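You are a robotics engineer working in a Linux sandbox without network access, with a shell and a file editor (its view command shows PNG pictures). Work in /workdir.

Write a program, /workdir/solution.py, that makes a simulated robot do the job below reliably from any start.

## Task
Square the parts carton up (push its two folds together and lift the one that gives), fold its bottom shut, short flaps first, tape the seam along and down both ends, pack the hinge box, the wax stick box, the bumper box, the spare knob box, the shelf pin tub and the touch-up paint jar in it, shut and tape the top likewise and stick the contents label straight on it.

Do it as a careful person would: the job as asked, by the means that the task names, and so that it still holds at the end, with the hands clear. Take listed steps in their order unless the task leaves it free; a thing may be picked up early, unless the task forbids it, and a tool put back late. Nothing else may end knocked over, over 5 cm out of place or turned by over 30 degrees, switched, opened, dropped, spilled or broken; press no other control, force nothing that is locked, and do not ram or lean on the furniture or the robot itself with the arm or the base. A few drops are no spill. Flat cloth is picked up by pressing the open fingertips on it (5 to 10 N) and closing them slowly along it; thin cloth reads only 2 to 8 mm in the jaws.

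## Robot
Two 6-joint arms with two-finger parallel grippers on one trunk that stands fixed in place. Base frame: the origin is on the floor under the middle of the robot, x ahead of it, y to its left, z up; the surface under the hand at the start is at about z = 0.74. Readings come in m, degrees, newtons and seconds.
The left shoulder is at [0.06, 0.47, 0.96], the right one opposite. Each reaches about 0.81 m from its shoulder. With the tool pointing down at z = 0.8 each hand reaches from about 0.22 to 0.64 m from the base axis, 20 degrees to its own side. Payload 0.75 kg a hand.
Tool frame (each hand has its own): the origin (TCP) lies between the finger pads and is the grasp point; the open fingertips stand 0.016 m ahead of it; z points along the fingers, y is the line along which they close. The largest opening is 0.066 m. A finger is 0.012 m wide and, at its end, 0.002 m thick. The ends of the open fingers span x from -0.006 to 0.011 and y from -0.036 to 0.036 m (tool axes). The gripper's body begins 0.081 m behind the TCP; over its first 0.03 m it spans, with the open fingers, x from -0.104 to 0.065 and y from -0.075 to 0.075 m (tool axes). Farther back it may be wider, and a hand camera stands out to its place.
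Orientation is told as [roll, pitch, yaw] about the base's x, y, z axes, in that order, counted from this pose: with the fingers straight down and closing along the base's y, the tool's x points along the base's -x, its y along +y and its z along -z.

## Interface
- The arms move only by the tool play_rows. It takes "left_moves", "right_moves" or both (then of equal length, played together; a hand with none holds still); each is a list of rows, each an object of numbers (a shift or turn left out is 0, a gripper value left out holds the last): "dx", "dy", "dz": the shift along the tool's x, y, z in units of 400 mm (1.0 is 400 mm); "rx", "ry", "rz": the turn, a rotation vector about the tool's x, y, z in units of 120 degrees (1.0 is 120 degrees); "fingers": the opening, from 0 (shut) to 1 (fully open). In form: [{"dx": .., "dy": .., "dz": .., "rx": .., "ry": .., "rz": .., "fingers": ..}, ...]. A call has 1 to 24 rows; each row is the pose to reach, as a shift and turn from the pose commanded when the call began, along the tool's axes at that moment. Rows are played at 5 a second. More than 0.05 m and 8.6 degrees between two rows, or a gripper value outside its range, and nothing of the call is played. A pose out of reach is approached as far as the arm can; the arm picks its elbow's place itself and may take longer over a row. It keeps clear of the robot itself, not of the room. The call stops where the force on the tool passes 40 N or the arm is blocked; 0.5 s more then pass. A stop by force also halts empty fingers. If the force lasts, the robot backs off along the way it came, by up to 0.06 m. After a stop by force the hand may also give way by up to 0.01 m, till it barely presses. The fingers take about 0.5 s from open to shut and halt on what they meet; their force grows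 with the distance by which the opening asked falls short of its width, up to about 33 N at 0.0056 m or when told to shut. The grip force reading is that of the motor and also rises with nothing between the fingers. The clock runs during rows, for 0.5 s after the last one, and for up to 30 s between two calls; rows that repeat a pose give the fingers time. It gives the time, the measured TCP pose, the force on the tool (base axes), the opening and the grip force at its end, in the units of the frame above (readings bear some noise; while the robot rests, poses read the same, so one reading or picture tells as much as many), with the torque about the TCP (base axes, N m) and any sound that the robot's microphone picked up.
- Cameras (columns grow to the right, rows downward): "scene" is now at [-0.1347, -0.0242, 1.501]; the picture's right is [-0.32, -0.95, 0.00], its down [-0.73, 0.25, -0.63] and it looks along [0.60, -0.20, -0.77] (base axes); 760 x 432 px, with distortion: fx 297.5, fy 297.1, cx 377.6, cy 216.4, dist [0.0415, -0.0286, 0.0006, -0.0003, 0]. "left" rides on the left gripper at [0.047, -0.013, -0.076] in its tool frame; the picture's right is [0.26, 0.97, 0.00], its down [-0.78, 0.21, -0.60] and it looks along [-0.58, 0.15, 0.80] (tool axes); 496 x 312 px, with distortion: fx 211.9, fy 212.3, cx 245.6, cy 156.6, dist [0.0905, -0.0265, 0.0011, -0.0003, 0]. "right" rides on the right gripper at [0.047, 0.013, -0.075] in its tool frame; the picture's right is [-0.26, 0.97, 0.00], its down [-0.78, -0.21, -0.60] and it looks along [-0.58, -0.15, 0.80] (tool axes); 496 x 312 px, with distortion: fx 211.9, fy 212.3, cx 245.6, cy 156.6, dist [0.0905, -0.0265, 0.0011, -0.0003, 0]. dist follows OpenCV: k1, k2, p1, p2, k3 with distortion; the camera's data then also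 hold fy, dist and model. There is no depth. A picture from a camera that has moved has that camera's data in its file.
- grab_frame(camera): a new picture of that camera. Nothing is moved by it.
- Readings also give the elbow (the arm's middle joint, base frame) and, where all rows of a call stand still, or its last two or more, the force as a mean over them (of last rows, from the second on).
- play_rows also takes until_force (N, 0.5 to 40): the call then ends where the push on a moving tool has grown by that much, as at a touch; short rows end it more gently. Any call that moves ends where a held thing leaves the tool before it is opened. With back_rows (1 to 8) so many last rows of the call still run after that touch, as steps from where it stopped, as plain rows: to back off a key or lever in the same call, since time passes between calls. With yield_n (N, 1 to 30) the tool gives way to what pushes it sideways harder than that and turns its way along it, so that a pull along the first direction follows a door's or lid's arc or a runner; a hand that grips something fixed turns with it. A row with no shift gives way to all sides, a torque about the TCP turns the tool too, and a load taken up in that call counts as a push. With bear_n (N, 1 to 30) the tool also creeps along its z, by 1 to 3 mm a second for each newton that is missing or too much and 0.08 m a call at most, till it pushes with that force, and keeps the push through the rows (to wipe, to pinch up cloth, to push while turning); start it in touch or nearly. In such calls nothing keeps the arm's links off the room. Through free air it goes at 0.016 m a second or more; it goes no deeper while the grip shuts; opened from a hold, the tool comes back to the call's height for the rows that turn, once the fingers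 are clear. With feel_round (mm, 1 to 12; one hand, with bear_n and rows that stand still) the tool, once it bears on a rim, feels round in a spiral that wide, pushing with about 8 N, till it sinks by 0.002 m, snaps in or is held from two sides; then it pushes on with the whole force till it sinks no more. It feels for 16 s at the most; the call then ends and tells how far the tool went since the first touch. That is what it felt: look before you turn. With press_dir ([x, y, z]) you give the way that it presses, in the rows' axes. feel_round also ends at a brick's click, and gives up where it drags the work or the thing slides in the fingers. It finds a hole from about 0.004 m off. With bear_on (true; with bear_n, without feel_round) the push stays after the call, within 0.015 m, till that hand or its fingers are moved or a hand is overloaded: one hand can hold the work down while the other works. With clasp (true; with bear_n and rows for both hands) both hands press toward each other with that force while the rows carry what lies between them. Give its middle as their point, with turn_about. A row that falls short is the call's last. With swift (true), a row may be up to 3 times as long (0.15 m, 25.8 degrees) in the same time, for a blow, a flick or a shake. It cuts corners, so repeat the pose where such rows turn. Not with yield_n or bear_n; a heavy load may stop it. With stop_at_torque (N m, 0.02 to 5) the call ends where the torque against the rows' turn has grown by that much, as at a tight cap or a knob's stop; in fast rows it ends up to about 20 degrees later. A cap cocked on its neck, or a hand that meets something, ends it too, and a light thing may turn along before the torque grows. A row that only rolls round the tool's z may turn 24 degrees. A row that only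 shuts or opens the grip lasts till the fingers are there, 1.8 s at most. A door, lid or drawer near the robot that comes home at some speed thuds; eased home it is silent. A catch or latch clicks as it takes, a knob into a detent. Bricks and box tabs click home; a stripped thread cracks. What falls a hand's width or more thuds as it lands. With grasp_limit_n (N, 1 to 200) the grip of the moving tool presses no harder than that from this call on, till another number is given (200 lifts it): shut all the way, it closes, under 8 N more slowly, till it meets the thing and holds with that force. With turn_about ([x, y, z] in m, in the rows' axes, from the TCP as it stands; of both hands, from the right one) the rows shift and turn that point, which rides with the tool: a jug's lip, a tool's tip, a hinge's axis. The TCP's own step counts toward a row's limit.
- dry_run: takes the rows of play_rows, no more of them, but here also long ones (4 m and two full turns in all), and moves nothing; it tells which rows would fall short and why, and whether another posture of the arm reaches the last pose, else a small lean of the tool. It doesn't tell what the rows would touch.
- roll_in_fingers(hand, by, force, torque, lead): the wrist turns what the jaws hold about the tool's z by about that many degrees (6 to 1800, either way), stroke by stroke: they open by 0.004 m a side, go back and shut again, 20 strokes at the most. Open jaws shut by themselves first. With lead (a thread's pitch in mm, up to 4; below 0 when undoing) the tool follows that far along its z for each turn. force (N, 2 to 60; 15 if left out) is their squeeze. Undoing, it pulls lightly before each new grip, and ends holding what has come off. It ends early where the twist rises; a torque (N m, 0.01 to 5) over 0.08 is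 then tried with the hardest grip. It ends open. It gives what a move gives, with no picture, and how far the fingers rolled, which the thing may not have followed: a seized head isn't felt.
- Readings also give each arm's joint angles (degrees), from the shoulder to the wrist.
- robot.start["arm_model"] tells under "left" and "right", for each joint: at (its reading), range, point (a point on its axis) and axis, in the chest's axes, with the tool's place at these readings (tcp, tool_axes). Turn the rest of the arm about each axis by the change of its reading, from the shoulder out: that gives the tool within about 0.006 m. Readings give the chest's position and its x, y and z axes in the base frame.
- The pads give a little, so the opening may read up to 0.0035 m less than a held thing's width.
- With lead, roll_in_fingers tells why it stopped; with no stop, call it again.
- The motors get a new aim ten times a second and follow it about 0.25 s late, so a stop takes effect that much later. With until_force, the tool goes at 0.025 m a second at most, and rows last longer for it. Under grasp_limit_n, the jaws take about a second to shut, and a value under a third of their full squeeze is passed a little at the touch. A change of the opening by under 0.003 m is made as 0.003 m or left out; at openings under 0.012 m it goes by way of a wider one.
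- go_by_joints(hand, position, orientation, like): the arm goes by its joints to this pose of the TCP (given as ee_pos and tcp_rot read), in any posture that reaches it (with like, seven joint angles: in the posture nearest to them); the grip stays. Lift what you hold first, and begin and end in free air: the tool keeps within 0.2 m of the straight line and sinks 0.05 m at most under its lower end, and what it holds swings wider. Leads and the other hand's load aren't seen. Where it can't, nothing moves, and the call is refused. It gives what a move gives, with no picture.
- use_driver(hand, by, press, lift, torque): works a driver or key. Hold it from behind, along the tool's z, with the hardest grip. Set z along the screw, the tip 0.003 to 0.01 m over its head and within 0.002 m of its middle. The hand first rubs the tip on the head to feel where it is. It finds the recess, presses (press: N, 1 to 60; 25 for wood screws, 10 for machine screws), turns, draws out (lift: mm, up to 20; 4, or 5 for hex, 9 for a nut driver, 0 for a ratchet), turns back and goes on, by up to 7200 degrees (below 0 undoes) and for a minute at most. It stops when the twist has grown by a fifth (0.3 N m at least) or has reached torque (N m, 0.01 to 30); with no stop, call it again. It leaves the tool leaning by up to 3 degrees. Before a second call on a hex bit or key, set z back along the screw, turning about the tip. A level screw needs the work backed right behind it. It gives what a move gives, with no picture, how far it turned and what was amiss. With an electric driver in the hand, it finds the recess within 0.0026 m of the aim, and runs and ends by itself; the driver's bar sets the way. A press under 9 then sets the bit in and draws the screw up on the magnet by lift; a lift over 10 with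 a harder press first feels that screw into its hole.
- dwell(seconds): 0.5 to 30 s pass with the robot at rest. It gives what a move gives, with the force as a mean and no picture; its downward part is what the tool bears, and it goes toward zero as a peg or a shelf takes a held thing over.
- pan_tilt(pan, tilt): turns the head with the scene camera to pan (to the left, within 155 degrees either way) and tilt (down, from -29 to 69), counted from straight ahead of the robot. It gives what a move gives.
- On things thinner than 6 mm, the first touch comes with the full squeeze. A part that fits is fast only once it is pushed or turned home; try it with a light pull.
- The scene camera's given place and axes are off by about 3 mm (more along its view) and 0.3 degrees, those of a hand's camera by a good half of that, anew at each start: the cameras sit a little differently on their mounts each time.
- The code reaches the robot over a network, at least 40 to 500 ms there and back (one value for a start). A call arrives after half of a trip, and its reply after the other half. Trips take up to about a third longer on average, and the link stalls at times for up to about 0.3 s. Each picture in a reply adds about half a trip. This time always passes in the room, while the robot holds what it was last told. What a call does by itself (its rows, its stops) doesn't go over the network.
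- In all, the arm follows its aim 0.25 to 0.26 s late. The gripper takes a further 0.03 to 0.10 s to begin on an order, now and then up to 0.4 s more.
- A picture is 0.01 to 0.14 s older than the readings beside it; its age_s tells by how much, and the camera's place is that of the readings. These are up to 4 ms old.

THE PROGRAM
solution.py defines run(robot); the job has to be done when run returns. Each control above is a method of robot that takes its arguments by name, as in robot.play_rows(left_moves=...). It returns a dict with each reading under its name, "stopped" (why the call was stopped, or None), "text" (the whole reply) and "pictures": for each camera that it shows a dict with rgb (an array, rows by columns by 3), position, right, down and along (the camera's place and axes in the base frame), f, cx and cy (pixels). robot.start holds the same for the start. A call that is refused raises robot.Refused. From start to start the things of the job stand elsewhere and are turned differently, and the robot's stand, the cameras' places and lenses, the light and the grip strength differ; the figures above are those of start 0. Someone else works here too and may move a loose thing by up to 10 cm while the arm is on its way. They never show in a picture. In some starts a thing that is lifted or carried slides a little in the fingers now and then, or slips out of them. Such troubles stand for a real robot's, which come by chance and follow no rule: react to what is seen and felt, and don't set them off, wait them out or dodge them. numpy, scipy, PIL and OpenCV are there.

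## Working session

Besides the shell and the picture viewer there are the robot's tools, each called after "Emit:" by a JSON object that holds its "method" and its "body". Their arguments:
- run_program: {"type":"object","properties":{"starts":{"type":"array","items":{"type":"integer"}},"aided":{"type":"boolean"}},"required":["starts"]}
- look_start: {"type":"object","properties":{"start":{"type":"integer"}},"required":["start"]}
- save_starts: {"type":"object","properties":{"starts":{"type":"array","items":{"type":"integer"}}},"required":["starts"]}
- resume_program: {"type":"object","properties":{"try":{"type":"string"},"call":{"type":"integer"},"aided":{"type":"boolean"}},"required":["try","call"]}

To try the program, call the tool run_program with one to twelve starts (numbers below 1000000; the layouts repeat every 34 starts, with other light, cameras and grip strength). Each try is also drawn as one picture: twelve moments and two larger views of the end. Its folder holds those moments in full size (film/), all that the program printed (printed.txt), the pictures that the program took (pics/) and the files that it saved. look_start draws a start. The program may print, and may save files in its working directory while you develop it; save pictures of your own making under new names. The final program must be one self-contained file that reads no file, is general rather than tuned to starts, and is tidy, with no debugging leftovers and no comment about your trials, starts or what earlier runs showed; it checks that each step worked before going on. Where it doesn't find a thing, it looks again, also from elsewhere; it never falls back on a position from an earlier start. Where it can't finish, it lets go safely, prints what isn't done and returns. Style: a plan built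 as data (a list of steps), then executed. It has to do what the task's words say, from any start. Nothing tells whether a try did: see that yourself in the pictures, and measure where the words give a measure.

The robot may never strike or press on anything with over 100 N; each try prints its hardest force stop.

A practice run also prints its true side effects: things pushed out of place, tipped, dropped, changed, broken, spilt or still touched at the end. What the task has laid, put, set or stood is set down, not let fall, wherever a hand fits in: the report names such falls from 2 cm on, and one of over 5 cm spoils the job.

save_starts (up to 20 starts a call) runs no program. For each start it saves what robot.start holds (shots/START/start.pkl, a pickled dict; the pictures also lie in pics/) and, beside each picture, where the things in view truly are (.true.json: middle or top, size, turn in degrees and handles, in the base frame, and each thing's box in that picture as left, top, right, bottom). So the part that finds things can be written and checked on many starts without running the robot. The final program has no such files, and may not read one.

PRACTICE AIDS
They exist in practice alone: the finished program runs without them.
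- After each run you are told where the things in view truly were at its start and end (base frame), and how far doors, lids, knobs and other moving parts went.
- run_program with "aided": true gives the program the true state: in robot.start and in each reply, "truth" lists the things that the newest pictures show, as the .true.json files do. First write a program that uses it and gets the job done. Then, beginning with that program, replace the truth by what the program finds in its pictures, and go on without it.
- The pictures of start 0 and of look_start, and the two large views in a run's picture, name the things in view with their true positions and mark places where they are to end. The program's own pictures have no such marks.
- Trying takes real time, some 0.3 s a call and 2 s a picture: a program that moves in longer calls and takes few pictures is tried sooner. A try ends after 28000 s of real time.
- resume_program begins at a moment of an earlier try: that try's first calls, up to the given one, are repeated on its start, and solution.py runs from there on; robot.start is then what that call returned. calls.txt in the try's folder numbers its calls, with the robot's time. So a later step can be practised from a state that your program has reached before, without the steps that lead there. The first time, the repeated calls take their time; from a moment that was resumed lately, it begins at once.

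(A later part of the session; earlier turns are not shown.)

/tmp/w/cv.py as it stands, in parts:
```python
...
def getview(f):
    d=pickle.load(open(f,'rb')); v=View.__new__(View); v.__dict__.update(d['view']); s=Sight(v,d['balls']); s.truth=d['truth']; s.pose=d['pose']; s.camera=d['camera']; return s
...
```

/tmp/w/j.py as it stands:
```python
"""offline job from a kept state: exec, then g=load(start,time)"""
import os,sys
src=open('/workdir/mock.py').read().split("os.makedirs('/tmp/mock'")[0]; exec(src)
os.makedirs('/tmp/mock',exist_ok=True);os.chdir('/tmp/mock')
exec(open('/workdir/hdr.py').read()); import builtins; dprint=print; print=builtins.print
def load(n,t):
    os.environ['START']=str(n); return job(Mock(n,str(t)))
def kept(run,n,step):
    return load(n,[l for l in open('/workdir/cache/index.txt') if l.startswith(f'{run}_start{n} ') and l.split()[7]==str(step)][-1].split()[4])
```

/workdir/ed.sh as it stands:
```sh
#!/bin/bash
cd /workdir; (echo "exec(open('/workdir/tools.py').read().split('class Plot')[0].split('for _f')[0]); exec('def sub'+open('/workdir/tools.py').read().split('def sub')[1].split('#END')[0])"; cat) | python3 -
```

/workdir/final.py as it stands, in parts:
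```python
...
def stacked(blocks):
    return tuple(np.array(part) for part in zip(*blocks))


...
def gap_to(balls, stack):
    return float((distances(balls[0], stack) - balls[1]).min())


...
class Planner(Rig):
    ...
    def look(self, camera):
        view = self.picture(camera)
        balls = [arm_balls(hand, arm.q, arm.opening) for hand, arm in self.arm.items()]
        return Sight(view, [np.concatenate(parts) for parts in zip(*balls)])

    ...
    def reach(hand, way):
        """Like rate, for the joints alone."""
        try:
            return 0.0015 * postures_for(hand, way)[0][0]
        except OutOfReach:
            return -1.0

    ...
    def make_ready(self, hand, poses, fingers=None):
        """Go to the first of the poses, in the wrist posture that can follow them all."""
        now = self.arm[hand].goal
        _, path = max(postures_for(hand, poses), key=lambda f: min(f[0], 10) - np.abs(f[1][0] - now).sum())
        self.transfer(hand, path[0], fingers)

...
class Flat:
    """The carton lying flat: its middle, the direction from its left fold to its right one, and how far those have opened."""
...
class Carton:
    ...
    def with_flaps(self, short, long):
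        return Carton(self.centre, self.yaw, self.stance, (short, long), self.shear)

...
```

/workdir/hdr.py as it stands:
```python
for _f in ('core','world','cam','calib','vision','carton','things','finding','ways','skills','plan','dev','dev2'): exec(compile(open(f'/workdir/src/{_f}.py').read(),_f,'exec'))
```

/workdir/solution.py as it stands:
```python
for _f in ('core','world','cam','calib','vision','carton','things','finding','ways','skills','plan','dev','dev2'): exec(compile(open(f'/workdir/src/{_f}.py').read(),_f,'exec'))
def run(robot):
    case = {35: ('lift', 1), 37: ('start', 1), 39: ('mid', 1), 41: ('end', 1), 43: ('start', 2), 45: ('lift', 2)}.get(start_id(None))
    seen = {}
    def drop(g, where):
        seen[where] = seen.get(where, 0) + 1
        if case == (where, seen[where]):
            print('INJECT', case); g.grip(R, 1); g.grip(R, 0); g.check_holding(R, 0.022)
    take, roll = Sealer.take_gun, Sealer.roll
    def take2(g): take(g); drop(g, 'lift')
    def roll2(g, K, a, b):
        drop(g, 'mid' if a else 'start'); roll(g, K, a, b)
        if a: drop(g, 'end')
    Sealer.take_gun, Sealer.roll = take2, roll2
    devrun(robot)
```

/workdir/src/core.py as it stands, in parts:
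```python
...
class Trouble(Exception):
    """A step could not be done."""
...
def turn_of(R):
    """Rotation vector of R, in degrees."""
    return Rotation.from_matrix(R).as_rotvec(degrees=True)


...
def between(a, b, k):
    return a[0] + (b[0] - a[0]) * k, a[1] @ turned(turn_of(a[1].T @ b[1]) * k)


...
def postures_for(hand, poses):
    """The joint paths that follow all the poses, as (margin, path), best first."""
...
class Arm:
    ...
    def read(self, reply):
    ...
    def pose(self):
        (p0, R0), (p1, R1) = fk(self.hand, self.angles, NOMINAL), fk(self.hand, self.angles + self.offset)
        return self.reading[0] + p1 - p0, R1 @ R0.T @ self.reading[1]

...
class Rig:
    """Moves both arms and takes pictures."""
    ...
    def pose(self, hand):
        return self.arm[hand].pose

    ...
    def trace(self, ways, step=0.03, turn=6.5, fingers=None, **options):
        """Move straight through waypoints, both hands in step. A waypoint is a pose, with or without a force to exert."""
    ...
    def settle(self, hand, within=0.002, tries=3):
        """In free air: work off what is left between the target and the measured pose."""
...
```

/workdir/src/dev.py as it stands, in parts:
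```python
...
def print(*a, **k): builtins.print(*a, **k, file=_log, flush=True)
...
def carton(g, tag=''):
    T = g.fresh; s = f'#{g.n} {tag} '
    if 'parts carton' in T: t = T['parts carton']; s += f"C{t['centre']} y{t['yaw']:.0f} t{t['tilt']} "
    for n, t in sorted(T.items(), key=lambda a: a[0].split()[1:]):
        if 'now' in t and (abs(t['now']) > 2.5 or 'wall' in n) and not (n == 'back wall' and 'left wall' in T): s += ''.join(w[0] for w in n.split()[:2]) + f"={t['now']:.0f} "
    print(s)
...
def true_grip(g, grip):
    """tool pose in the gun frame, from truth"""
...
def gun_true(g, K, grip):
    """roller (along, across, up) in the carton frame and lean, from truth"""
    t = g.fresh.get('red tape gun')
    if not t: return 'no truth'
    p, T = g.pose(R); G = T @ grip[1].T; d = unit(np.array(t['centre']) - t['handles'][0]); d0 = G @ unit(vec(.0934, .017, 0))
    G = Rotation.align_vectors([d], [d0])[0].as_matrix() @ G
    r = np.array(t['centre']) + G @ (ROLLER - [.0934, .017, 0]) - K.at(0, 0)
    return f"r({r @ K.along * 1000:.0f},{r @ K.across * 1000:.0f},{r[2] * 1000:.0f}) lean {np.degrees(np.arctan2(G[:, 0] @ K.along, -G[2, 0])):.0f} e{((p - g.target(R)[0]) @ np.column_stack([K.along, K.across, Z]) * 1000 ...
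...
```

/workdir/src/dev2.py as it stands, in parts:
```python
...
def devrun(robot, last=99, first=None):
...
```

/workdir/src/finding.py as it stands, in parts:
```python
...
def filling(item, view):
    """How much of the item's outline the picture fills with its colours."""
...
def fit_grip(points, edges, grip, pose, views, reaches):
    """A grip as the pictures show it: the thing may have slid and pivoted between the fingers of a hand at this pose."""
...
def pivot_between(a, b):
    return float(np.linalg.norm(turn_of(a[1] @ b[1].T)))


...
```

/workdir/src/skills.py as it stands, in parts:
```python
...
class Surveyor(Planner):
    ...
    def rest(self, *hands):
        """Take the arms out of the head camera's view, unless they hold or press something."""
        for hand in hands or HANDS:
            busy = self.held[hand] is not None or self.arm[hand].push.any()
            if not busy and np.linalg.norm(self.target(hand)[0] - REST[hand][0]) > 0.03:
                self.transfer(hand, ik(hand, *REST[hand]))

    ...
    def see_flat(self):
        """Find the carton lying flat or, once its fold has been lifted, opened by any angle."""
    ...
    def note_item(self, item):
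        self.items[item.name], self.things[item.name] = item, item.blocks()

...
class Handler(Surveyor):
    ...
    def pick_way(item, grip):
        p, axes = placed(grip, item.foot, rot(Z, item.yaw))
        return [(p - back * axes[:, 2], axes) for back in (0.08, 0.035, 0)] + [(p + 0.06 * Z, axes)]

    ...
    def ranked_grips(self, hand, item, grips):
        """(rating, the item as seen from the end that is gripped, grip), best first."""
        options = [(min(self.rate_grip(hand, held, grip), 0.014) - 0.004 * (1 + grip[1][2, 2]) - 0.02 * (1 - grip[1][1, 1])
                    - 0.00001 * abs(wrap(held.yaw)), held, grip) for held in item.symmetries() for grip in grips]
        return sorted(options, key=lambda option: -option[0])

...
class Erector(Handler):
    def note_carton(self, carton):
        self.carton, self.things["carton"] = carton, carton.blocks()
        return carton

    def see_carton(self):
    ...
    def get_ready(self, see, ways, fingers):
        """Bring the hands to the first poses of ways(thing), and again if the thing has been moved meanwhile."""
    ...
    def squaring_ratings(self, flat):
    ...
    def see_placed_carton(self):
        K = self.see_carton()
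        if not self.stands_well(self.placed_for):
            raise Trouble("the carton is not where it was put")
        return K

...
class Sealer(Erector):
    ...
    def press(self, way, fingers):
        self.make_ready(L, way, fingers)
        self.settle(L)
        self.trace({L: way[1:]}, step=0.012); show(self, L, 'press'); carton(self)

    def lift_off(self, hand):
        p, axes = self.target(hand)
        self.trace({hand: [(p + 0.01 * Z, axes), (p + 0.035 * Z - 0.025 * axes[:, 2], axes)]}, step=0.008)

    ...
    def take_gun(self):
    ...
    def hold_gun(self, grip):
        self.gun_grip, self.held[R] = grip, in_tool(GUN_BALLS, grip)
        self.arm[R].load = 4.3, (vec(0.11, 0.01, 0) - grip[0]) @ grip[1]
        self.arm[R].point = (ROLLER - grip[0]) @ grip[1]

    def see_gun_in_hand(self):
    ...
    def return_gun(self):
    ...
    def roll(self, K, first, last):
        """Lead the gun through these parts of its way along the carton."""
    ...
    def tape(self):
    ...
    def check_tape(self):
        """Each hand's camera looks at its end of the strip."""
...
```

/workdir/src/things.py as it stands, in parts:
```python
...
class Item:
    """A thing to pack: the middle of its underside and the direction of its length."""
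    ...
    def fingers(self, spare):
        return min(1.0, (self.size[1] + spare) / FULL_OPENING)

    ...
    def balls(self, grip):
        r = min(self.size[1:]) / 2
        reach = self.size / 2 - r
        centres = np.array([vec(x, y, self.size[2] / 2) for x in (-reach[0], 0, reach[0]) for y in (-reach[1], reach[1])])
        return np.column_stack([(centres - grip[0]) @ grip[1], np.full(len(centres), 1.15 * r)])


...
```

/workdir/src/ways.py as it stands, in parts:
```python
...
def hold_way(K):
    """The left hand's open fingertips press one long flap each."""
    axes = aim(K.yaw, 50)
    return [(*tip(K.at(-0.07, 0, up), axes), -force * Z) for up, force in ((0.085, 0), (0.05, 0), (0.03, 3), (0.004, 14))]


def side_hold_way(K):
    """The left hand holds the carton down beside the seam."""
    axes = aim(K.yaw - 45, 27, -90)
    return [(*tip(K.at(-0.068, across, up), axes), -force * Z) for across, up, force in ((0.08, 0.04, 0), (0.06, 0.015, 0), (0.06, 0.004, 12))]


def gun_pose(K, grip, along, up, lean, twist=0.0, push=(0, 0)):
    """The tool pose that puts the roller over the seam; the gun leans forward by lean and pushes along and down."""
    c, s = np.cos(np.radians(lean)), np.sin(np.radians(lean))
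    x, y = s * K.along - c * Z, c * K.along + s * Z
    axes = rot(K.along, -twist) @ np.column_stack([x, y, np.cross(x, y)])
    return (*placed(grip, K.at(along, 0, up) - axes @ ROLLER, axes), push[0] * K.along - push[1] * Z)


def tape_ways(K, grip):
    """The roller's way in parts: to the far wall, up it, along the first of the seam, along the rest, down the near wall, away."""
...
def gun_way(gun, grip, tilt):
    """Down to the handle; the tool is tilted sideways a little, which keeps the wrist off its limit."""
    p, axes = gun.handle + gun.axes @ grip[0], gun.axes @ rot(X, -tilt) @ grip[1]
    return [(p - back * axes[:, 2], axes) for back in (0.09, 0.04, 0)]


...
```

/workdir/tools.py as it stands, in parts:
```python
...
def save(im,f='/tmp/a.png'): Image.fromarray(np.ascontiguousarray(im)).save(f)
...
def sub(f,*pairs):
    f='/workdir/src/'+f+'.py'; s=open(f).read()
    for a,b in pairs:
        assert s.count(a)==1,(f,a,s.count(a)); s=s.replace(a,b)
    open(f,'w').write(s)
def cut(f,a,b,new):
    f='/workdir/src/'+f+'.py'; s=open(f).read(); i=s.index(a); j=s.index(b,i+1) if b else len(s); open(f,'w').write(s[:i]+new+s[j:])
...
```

```bash
cd /workdir && sed -n '/^== 1 /,/^== 2/p' runs/087_start17/log.txt | cut -c1-150; sed -n '/^== 7/,$p' runs/087_start17/log.txt | cut -c1-150 | head -30; echo; sed -n '/^== 1 /,/^== 2/p' runs/087_start9/log.txt | cut -c1-150;  sed -n '/^== 1 /,/^== 2/p' runs/088_start43/log.txt | cut -c1-150; grep -n "tub" runs/088_start51/log.txt | head -12
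```

```text
== 1 find the things t=104 real 91
#67 see label [-0.  2.] 0 [0.73 1.  ]
#67 see hinge box [1. 1.] -0 [ 0.92 -1.  ]
#67 see wax stick box [1. 1.] -0 [ 0.6 -1. ]
#67 see bumper box [5. 2.] -1 [ 0.55 -1.  ]
#67 see spare knob box [4. 2.] 1 [ 0.73 -1.  ]
#67 see shelf pin tub [3. 1.] 0 [ 0.58 -1.  ]
#67 see touch-up paint jar [5. 4.] 0 [ 0.51 -1.  ]
#70 see tape gun [2. 2.] -1 [0.8 1. ]
#73 see flat carton at [ 0.474 -0.363] -112.3 [0.39 0.99]
KEEP 1 find the things time 133.0 n 73
== 2 set the items aside t=133 real 182
== 7 set the items aside t=342 real 404
  grip right 0.0133 20 [  0. -28.   0.] [0.36 0.02 0.74] 0
#196 see shelf pin tub [-1.  1.] 0 [0.52 0.08]
Trouble: the right hand finds no grip on the shelf pin tub
#199 see hinge box [1. 5.] -6 [0.77 0.94]
#199 see wax stick box [3. 3.] 0 [0.64 0.69]
#199 see bumper box [4. 4.] -1 [0.68 0.7 ]
#199 see spare knob box [4. 1.] -2 [0.61 0.82]
#199 see shelf pin tub [4. 1.] 0 [0.82 0.93]
#199 see touch-up paint jar [0. 1.] 0 [0.94 0.93]
Trouble: the right hand finds no grip on the shelf pin tub
#206 see hinge box [2. 5.] -2 [0.83 0.94]
#206 see wax stick box [3. 3.] -0 [0.66 0.7 ]
#206 see bumper box [4. 4.] -1 [0.67 0.7 ]
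#206 see spare knob box [4. 2.] -3 [0.72 0.82]
#206 see shelf pin tub [4. 2.] 0 [0.83 0.94]
#206 see touch-up paint jar [0. 1.] 0 [0.94 0.93]
Trouble: the right hand finds no grip on the shelf pin tub
#213 see hinge box [2. 3.] -3 [0.82 0.94]
#213 see wax stick box [3. 3.] -0 [0.66 0.7 ]
#213 see bumper box [3. 4.] -1 [0.68 0.7 ]
#213 see spare knob box [4. 1.] -3 [0.61 0.82]
#213 see shelf pin tub [4. 2.] 0 [0.82 0.94]
#213 see touch-up paint jar [0. 1.] 0 [0.93 0.93]
Trouble: the right hand finds no grip on the shelf pin tub
#220 see hinge box [1. 5.] -6 [0.77 0.94]
#220 see wax stick box [3. 3.] 0 [0.62 0.7 ]
#220 see bumper box [3. 4.] -1 [0.68 0.7 ]
#220 see spare knob box [3. 1.] -3 [0.76 0.81]
#220 see shelf pin tub [4. 2.] 0 [0.82 0.92]

== 1 find the things t=102 real 91
#67 see label [-2. -3.] 1 [0.72 0.95]
#67 see hinge box [ 2. -1.] -3 [ 0.92 -1.  ]
#67 see wax stick box [ 2. -2.] -0 [ 0.62 -1.  ]
#67 see bumper box [ 4. -0.] 1 [ 0.52 -1.  ]
#67 see spare knob box [ 2. -1.] -83 [ 0.61 -1.  ]
#67 see shelf pin tub [ 3. -1.] 0 [ 0.91 -1.  ]
#67 see touch-up paint jar [ 2. -2.] 0 [ 0.91 -1.  ]
#70 see tape gun [ 2. -2.] -1 [0.82 1.  ]
#73 see flat carton at [ 0.505 -0.27 ] -63.8 [0.48 1.  ]
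KEEP 1 find the things time 130.5 n 73
== 2 set the items aside t=130 real 181
== 1 find the things t=107 real 104
#67 see label [1. 2.] 1 [0.76 1.  ]
#67 see hinge box [2. 2.] -2 [ 0.92 -1.  ]
#67 see wax stick box [3. 1.] 0 [ 0.55 -1.  ]
#67 see bumper box [4. 2.] 0 [ 0.65 -1.  ]
#67 see spare knob box [3. 2.] -87 [ 0.74 -1.  ]
#67 see shelf pin tub [2. 2.] 0 [ 0.92 -1.  ]
#67 see touch-up paint jar [2. 1.] 0 [ 0.9 -1. ]
#70 see tape gun [3. 1.] -1 [0.85 0.98]
#73 see flat carton at [ 0.506 -0.266] -63.9 [0.5  0.99]
KEEP 1 find the things time 136.6 n 73
== 2 set the items aside t=137 real 164
10:#67 see shelf pin tub [ 2. -2.] 0 [ 0.69 -1.  ]
23:#95 see shelf pin tub [ 1. -2.] 0 [0.71 0.98]
33:#110 see shelf pin tub [ 1. -2.] 0 [0.7  0.97]
42:#128 see shelf pin tub [ 2. -2.] 0 [0.7  0.96]
54:#169 see shelf pin tub [ 2. -2.] 0 [0.75 0.98]
62:#196 see shelf pin tub [ 1. -3.] 0 [0.74 0.96]
66:#209 see shelf pin tub [-2. -1.] 0 [0.61 0.95]
70:#229 see shelf pin tub [-1. -1.] 0 [0.43 0.98]
205:#437 see shelf pin tub [2. 0.] 0 [0.81 0.93]
347:== 18 pack the shelf pin tub t=1461 real 1372
349:#684 see shelf pin tub [-1. -1.] 0 [0.53 0.87]
358:   IN shelf pin tub du7 da-4 yaw-86 tilt0 [ 7. 41.]
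```

```bash
cd /workdir && cat > /tmp/w/t57.py <<'E'
exec(open('/tmp/w/cv.py').read())
import glob
v=getview('/workdir/runs/087_start17/views/0199s.pkl')
g=kept('087',17,6)
print('was',g.items[TUB].foot,'now',v.truth[TUB]['centre'],'feeder',g.feeder.middle,g.feeder.yaw)
t=Item(TUB,(*v.truth[TUB]['centre'][:2],TABLE),0); g.note_item(t)
for hand,grips in ((R,square_grips),(R,slanting_grips),(L,square_grips),(L,slanting_grips)):
    print(hand,grips.__name__,[(round(r,4),round(h.yaw)) for r,h,gr in g.ranked_grips(hand,t,grips(t))[:4]])
Image.fromarray(cv2.resize(v.rgb,None,fx=2,fy=2,interpolation=cv2.INTER_CUBIC)).save('/tmp/a.png')
E
python3 /tmp/w/t57.py
```

```text
was [ 0.5938 -0.1026  0.74  ] now [0.666, -0.096, 0.757] feeder [0.5967 0.0285 0.815 ] 11.180705171964618
right square_grips [(np.float64(-0.0193), 20), (np.float64(-0.0251), 40), (np.float64(-0.0297), 40), (np.float64(-1.0), 0)]
right slanting_grips [(np.float64(-0.0161), 0), (np.float64(-0.0165), 20), (np.float64(-0.0171), 0), (np.float64(-0.0174), -20)]
left square_grips [(np.float64(-1.0), 0), (np.float64(-1.0001), 0), (np.float64(-1.0001), 0), (np.float64(-1.0002), 20)]
left slanting_grips [(np.float64(-1.0002), 0), (np.float64(-1.0004), 20), (np.float64(-1.0004), -20), (np.float64(-1.0006), 40)]
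```

View /tmp/a.png

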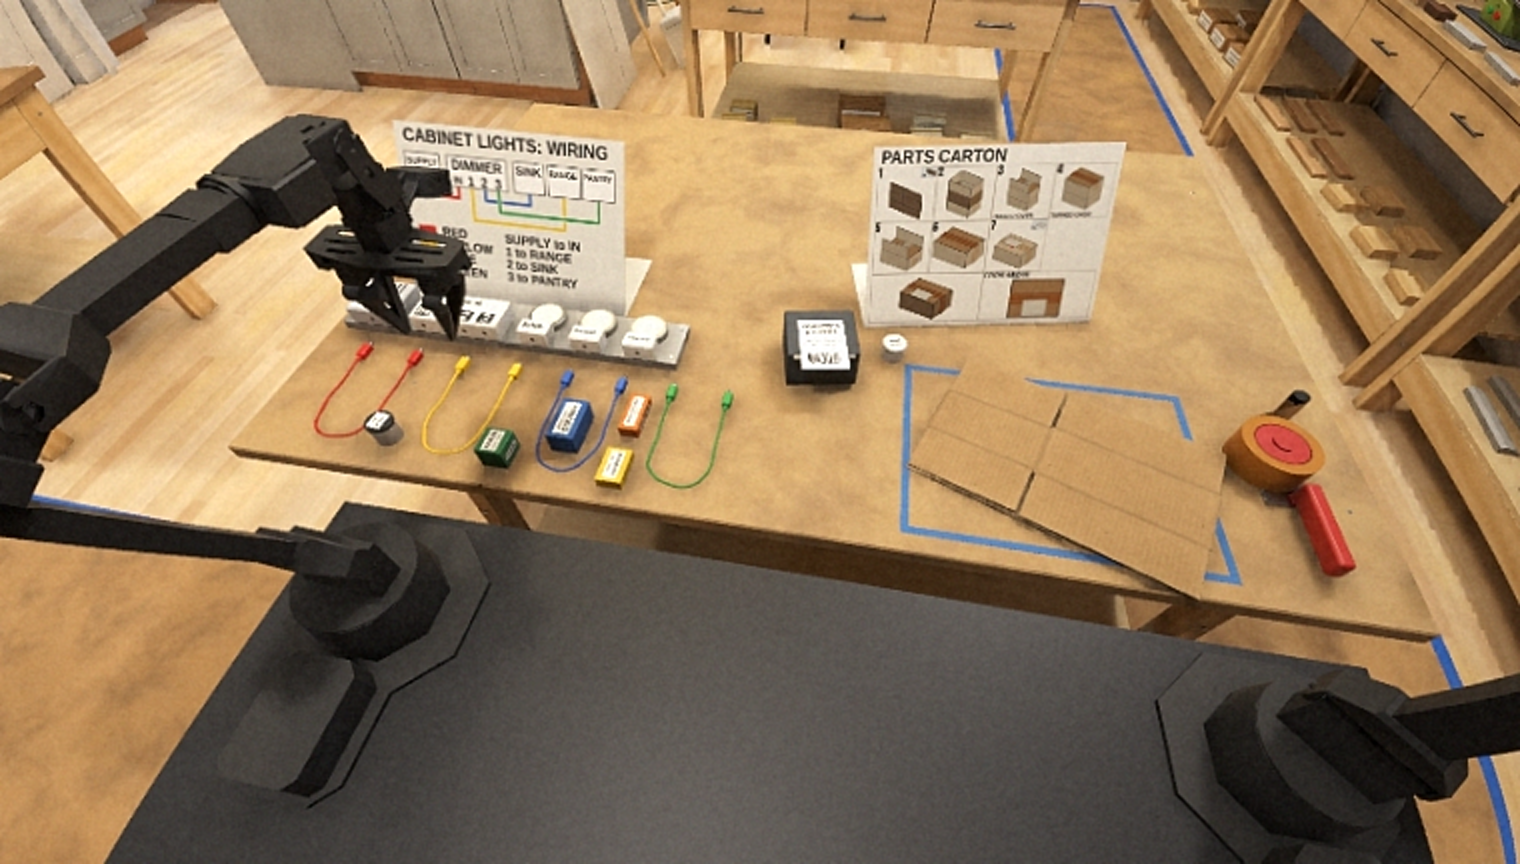

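```bash
cd /workdir && cat > /tmp/w/t57.py <<'E'
exec(open('/tmp/w/cv.py').read())
import glob,json
v=getview('/workdir/runs/087_start17/views/0199s.pkl')
print([k for k in v.truth]); print([ (k,t) for k,t in v.truth.items() if 'card' in k or 'feeder' in k])
g=kept('087',17,6)
print(g.things['card'])
t=Item(TUB,(.666,-.096,TABLE),0); g.note_item(t)
for grips in (square_grips,slanting_grips):
  for r,h,gr in g.ranked_grips(R,t,grips(t))[:3]:
    way=g.pick_way(h,gr); m,path=postures_for(R,way)[0]
    print(round(r,4),round(h.yaw),turn_of(gr[1]@DOWN).round(),'margin',round(m),{n:round(min(gap_to(g.balls(R,q,.061),stacked(b)) for q in path),3) for n,b in g.things.items() if n in('card','feeder','label','carton','bench')})
E
python3 /tmp/w/t57.py
```

```text
['parts carton', 'hinge box', 'inside', 'wax stick box', 'bumper box', 'spare knob box', 'shelf pin tub', 'touch-up paint jar', 'contents label', 'blue light lead', 'blue plug', 'green light lead', 'red tape gun', 'green plug', 'right bottom flap']
[]Traceback (most recent call last):
  File "/tmp/w/t57.py", line 6, in <module>
    print(g.things['card'])
          ~~~~~~~~^^^^^^^^
KeyError: 'card'
```

```bash
cd /workdir && sed -i "s/^print(g.things\['card'\])/print(list(g.things)); g.things['card']=[find_card(v,g.mark)]; g.things['back of the bench'] = [block(g.mark + vec(0.32, 1.0, 0.14), (0.2, 0.7, 0.28))]; print(g.things['card'])/" /tmp/w/t57.py && python3 /tmp/w/t57.py | tail -12
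```

```text
['parts carton', 'hinge box', 'inside', 'wax stick box', 'bumper box', 'spare knob box', 'shelf pin tub', 'touch-up paint jar', 'contents label', 'blue light lead', 'blue plug', 'green light lead', 'red tape gun', 'green plug', 'right bottom flap']
[]
['robot', 'bench', 'back of the bench', 'feeder', 'label', 'shelf pin tub', 'gun', 'carton', 'bumper box', 'spare knob box', 'hinge box', 'wax stick box', 'touch-up paint jar']
[(array([ 0.8714, -0.2266,  0.87  ]), array([[ 0.9781, -0.2079,  0.    ],
       [ 0.2079,  0.9781,  0.    ],
       [ 0.    ,  0.    ,  1.    ]]), array([0.1 , 0.22, 0.13]))]
0.0049 40 [  0. -50.   0.] margin 4 {'bench': 0.007, 'feeder': 0.039, 'label': 0.059, 'carton': 0.025, 'card': 0.049}
0.0046 20 [  0. -50.   0.] margin 4 {'bench': 0.007, 'feeder': 0.012, 'label': 0.034, 'carton': 0.036, 'card': 0.058}
-0.0007 40 [  0. -40.   0.] margin 0 {'bench': 0.006, 'feeder': 0.037, 'label': 0.056, 'carton': 0.04, 'card': 0.051}
0.0044 40 [  0. -48.   0.] margin 4 {'bench': 0.007, 'feeder': 0.039, 'label': 0.058, 'carton': 0.028, 'card': 0.049}
0.0043 20 [ -7. -49.  20.] margin 5 {'bench': 0.002, 'feeder': 0.012, 'label': 0.033, 'carton': 0.034, 'card': 0.051}
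0.004 20 [  0. -48.   0.] margin 4 {'bench': 0.007, 'feeder': 0.012, 'label': 0.034, 'carton': 0.039, 'card': 0.059}
```

```bash
cd /workdir && ./ed.sh <<'E'
sub('core',
("int(np.linalg.norm(new[hand][2] - last[hand][2]) / 5))","int(np.linalg.norm(new[hand][2] - last[hand][2]) / 3))"),
("""        self.reply = robot.start
""","""        self.reply, self.heard = robot.start, ""
"""),
("""            self.reply = reply
""","""            self.reply = reply
            self.heard += "".join(line for line in reply["text"].splitlines() if line.startswith("heard"))
"""))
sub('ways',
('''    strokes = 1 + 2 * int(abs(goal.yaw - flat.yaw) / 9 + 0.6)
    way = []
    for k in range(strokes + 1):
        share = k / strokes
        at = Flat(flat.middle + (goal.middle - flat.middle) * share - 0.04 * Y * (k % 2 == 1 and k < strokes), flat.yaw + (goal.yaw - flat.yaw) * share)
''','''    turn = goal.yaw - flat.yaw
    strokes, way = 1 + 2 * min(4, round(abs(turn) / 4)), []
    for k in range(strokes + 1):
        share, aside = k / strokes, -0.04 * Y * (k % 2 == 1 and k < strokes)
        at = Flat(flat.middle + (goal.middle - flat.middle) * share + aside, flat.yaw + (turn + np.clip(turn, -2.3, 2.3)) * share)
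'''))
sub('things',("JAR: Berth(-0.022, -0.022,","JAR: Berth(-0.025, -0.025,"),("TUB: Berth(0.044, 0.028,","TUB: Berth(0.042, 0.025,"))
sub('skills',
("""        for force in (10, 10, 12, 15, 18):""","""        for force in (10, 10, 11, 13, 15):"""),
("abs(flat.yaw - goal.yaw) < 3\n","abs(flat.yaw - goal.yaw) < 3.5\n"),
("""            self.trace({R: way[:3]}, step=0.015)
            self.trace({R: way[3:]}, step=0.015, turn=3)
        if min(self.squaring_ratings(self.see_flat())) < 0.003:""",
"""            self.trace({R: way[:3]}, step=0.007)
            self.trace({R: way[3:]}, step=0.015, turn=3)
        if min(self.squaring_ratings(self.see_flat())) < -0.006:"""),
("""        self.trace({L: left[1:2], R: push[1:2]}, step=0.015)
""","""        landed = self.trace({L: left[1:2], R: push[1:2]}, step=0.005)
"""),
("        if self.flat.angle < 10 and behind[L] - behind[R] < 0.006:","        if not landed or self.flat.angle < 10 and behind[L] - behind[R] < 0.006:"),
("""        width = self.grip(hand, 0)
        print('  width', width)  # DEV
        if not -0.006 < width - seen.size[1] < 0.006 + slant:
""","""        there = filling(seen, self.look(hand)); print('  there', name, round(there, 2))
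        width = self.grip(hand, 0) if seen.round or there > 0.3 else 0.0
        print('  width', width)  # DEV
        if not min(seen.size[:2]) - 0.0035 - 0.002 * seen.round < width < seen.size[1] + 0.006 + slant:
"""),
("""    def see_gun_in_hand(self):
""","""    def see_gun_in_hand(self, trust=0.3):
        \"\"\"How the gun sits in the fingers. A small change is trusted only so far, as the pictures hardly tell it.\"\"\"
"""),
("""        grip, share = fit_grip(GUN_RED, gun_edges, self.gun_grip, self.pose(R), views, (0.012, 0.006, 0.003))
        print('  gun grip', grip[0], turn_of(grip[1] @ GUN_GRIP[1].T).round(1), round(share, 2)); true_grip(self, self.gun_grip)  # DEV
        if share < 0.3 or pivot_between(grip, self.gun_grip) < 6:
            grip = self.gun_grip[0] + (share > 0.3) * (grip[0] - self.gun_grip[0]) * X, self.gun_grip[1]
        self.hold_gun(grip)
        return grip
""","""        (p, axes), share = fit_grip(GUN_RED, gun_edges, self.gun_grip, self.pose(R), views, (0.012, 0.006, 0.003))
        print('  gun grip', p, turn_of(axes @ GUN_GRIP[1].T).round(1), round(share, 2)); true_grip(self, self.gun_grip)  # DEV
        if share > 0.3:
            known, seen = (vec(p[0], *self.gun_grip[0][1:]), self.gun_grip[1]), (p, rot(Y, -2.6) @ axes)
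            self.hold_gun(between(known, seen, trust if pivot_between(known, seen) < 7 else 1))
        return self.gun_grip
"""))
cut('skills',"    def roll(self, K, first, last):","    def tape(self):",'''    def roll(self, K, parts):
        """Lead the gun through these parts of its way along the carton."""
        for part in parts:
            for point in part:
                self.trace({R: [point]}, step=0.01); print(self.n, gun_true(self, K, self.gun_grip))
            if len(point[2].nonzero()[0]) == 0 and part is not parts[-1]:
                self.settle(R)

''')
E
sed -n '/def roll/,/def check_tape/p' src/skills.py
```

```text
    def roll(self, K, parts):
        """Lead the gun through these parts of its way along the carton."""
        for part in parts:
            for point in part:
                self.trace({R: [point]}, step=0.01); print(self.n, gun_true(self, K, self.gun_grip))
            if len(point[2].nonzero()[0]) == 0 and part is not parts[-1]:
                self.settle(R)

    def tape(self):
        K = self.see_placed_carton()
        if self.taped == K.stance:
            return
        self.rest(L)
        self.take_gun()
        self.make_ready(R, sum(tape_ways(K, self.gun_grip), []))
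        K = self.get_ready(self.see_placed_carton, lambda K: {L: hold_way(K)}, {L: 1})
        self.press(hold_way(K), 1)
        self.note_carton(K.with_flaps(90, 90))
        K = self.see_carton()
        self.roll(K, 0, 2)
        self.lift_off(L)
        self.press(side_hold_way(K), 0)
        self.roll(K, 3, 5)
        self.taped = K.stance
        self.lift_off(L)
        self.return_gun()

    def check_tape(self):
```

```bash
cd /workdir && ./ed.sh <<'E'
cut('skills',"    def roll(self, K, parts):","    def check_tape(self):",'''    def roll(self, way):
        for point in way:
            self.trace({R: [point]}, step=0.01); print(self.n, gun_true(self, self.carton, self.gun_grip))
        if not self.arm[R].push.any():
            self.settle(R)

    def start_strip(self, K):
        """Roll the tape up the far wall; once its end sticks, it is heard ripping off the roll."""
        grip = self.see_gun_in_hand(0.75)
        if (pivot_between(grip, GUN_GRIP) > 15 or np.linalg.norm(grip[0] - GUN_GRIP[0]) > 0.02
                or self.reach(R, sum(tape_ways(K, grip), [])) < 0.002):
            raise Trouble("the tape gun has turned in the fingers")
        for force in (6, 11):
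            approach, up, over, on, *_ = tape_ways(K, grip, force)
            self.roll(approach)
            self.heard = ""
            self.roll(up)
            if "rip" in self.heard:
                self.roll(over)
                self.roll(on)
                return
        raise Trouble("the tape does not stick")

    def finish_strip(self, K):
        ways = tape_ways(K, self.see_gun_in_hand())[4:]
        if self.reach(R, sum(ways, [])) < 0.002:
            raise Trouble("the tape gun has turned in the fingers")
        for way in ways:
            self.roll(way)

    def tape(self):
        """The left hand holds the flaps shut until the tape does, and then steadies the carton."""
        K = self.see_placed_carton()
        if self.taped == K.stance:
            return
        self.rest(L)
        self.take_gun()
        self.make_ready(R, sum(tape_ways(K, self.gun_grip), []))
        K = self.get_ready(self.see_placed_carton, lambda K: {L: hold_way(K)}, {L: 1})
        self.press(hold_way(K), 1)
        self.note_carton(K.with_flaps(90, 90))
        K = self.see_carton()
        self.start_strip(K)
        self.lift_off(L)
        self.press(side_hold_way(K), 0)
        self.finish_strip(K)
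        self.taped = K.stance
        self.lift_off(L)
        self.return_gun()

''')
cut('ways',"def tape_ways(K, grip):","def gun_way(",'''def tape_ways(K, grip, force=6):
    """The roller's way in parts: to the far wall, up it, over the edge, onto the seam, along it, down the near wall and away."""
    tail, start, end, twist = (0.043, -60, 66, 14) if K.stance == UPRIGHT else (0.06, -66, 70, 0)
    parts = ([(0.17, -tail + 0.04, start), (0.16, -tail + 0.01, start), (0.14, -tail, start)],
             [(0.133, -tail, start, 0, (-force, 0)), (0.133, -0.008, start, 0, (-force, 0))],
             [(0.145, 0.02, -40), (0.108, 0.025, 0)],
             [(0.108, 0.012, 0, 0, (0, 6)), (0.03, 0.012, 5, 0, (0, 6))],
             [(-0.108, 0.012, 10, 0, (0, 6)), (-0.115, 0.025, 25), (-0.15, 0.015, 56, twist / 3), (-0.148, -0.014, end, twist / 2)],
             [(-0.134, -0.007, end, twist / 2, (5, 0)), (-0.134, -tail - 0.003, end, twist, (5, 0)), (-0.147, -tail, end - 10, twist),
              (-0.153, -0.03, 42, twist / 2), (-0.157, -0.005, 30), (-0.16, 0.03, 20), (-0.16, 0.07, 10)])
    return [[gun_pose(K, grip, *point) for point in part] for part in parts]


''')
E
cat hdr.py - > solution.py <<'E'
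def run(robot): devrun(robot)
E
cat mock.py | head -70; python3 lint.py; grep -c "heard" runs/088_start34/log.txt
```

```text
"""kinematic dry check of solution.py: python3 mock.py [start [kept time]]"""
import sys,pickle,json,os,runpy,copy,glob
exec(open('/workdir/src/core.py').read())
class Mock:
    class Refused(Exception): pass
    def __init__(s,n,t=None):
        s.start=pickle.load(open(f'/workdir/shots/{n%34%20}/start.pkl','rb')); s.pics=s.start['pictures']
        s.start['truth']=[]; s.kept_time=float(t or 0); st=None
        if t: st=pickle.load(open(f'/workdir/cache/k{n}_{t}.pkl','rb')); s.start.update(st['reply']); s.start['truth']=[]
        s.start['time_s']=-1.0
        s.r=dict(s.start); s.r['text']='time_s'; s.r['stopped']=None; A={h:Arm(h,s.r) for h in HANDS}; s.P={h:st['arms'][h]['sent'] if st else A[h].reading for h in A}; s.Q={h:A[h].angles for h in A}; s.n=0
    def put(s,h):
        q=np.degrees(s.Q[h])*JOINT_SIGN[h]
        s.r[h+'_ee_pos']=s.P[h][0];s.r[h+'_tcp_rot']=Rotation.from_matrix(s.P[h][1]@DOWN.T).as_euler('xyz',degrees=True);s.r[h+'_joint angles']=np.insert(q,2,0)
    def play_rows(s,**k):
        s.n+=1
        for h in HANDS:
            p0,R0=s.P[h]
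            for row in k.get(h+'_moves',[]):
                p=p0+R0@vec(*[row.get(a,0) for a in('dx','dy','dz')])*.4;R=R0@turned(vec(*[row.get(a,0) for a in('rx','ry','rz')])*120)
                q=ik(h,p,R,s.Q[h])
                if (q<JOINT_RANGE[:,0]).any() or (q>JOINT_RANGE[:,1]).any() or np.abs(q-s.Q[h]).max()>0.6: print('MOCK: bad row call',s.n,h,p,np.degrees(q).round())
                s.P[h]=p,R;s.Q[h]=q
            s.put(h)
        return dict(s.r)
    def go_by_joints(s,hand,position,orientation,like):
        s.n+=1; s.Q[hand]=np.radians(np.delete(like,2))*JOINT_SIGN[hand]; s.P[hand]=vec(*position),Rotation.from_euler('xyz',orientation,degrees=True).as_matrix()@DOWN; s.put(hand); return dict(s.r)
    def __getattr__(s,n):
        def f(**k): s.n+=1; return dict(s.r)
        return f
os.makedirs('/tmp/mock',exist_ok=True);os.chdir('/tmp/mock');n=int(sys.argv[1]) if len(sys.argv)>1 else 0;os.environ['START']=str(n)
runpy.run_path('/workdir/solution.py')['run'](Mock(n,sys.argv[2] if len(sys.argv)>2 else None));print('mock ok');os.system('grep -v see log.txt|tail -${T:-25}|cut -c1-170')
no attribute sum return errors(x), {camera: sum(g.sum() > 12 for g, shot in zip(good, shots) if s
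lint done
17
```

```bash
cd /workdir && ./ed.sh <<'E'
sub('dev2',("        _grip = Rig.grip; Sealer.lag = lambda *a: 0\n","        _grip = Rig.grip; Sealer.lag = lambda *a: 0; _roll = Sealer.roll; Sealer.roll = lambda s, w: (_roll(s, w), setattr(s, 'heard', 'rip')); globals().update(filling=lambda *a: 1)\n"))
E
time T=30 python3 mock.py 13 559.1
```

```text
713 no truth
714 no truth
717 no truth
718 no truth
719 no truth
720 no truth
722 no truth
723 no truth
  gun grip [0.056 0.    0.003] [ 0. -2.  0.] 1
731 no truth
732 no truth
733 no truth
734 no truth
737 no truth
738 no truth
739 no truth
740 no truth
741 no truth
742 no truth
743 no truth
  tilt 10
  gun grip [0.056 0.    0.003] [ 0.  -2.7 -0. ] 1
  tilt 12
  tape [1, 1, 1, 1, 1, 1, 1]
  tape [1, 1, 1, 1, 1, 1, 1]
== 22 put the tape gun back t=-1 real 24
== 23 lay the label on t=-1 real 24
  label pivot 0 1
== 24 press the label on, straight t=-1 real 25
  label at [ 0.0553 -0.1605  0.    ] 0
mock ok
real	0m27.329s
user	0m26.785s
sys	0m0.701s
```

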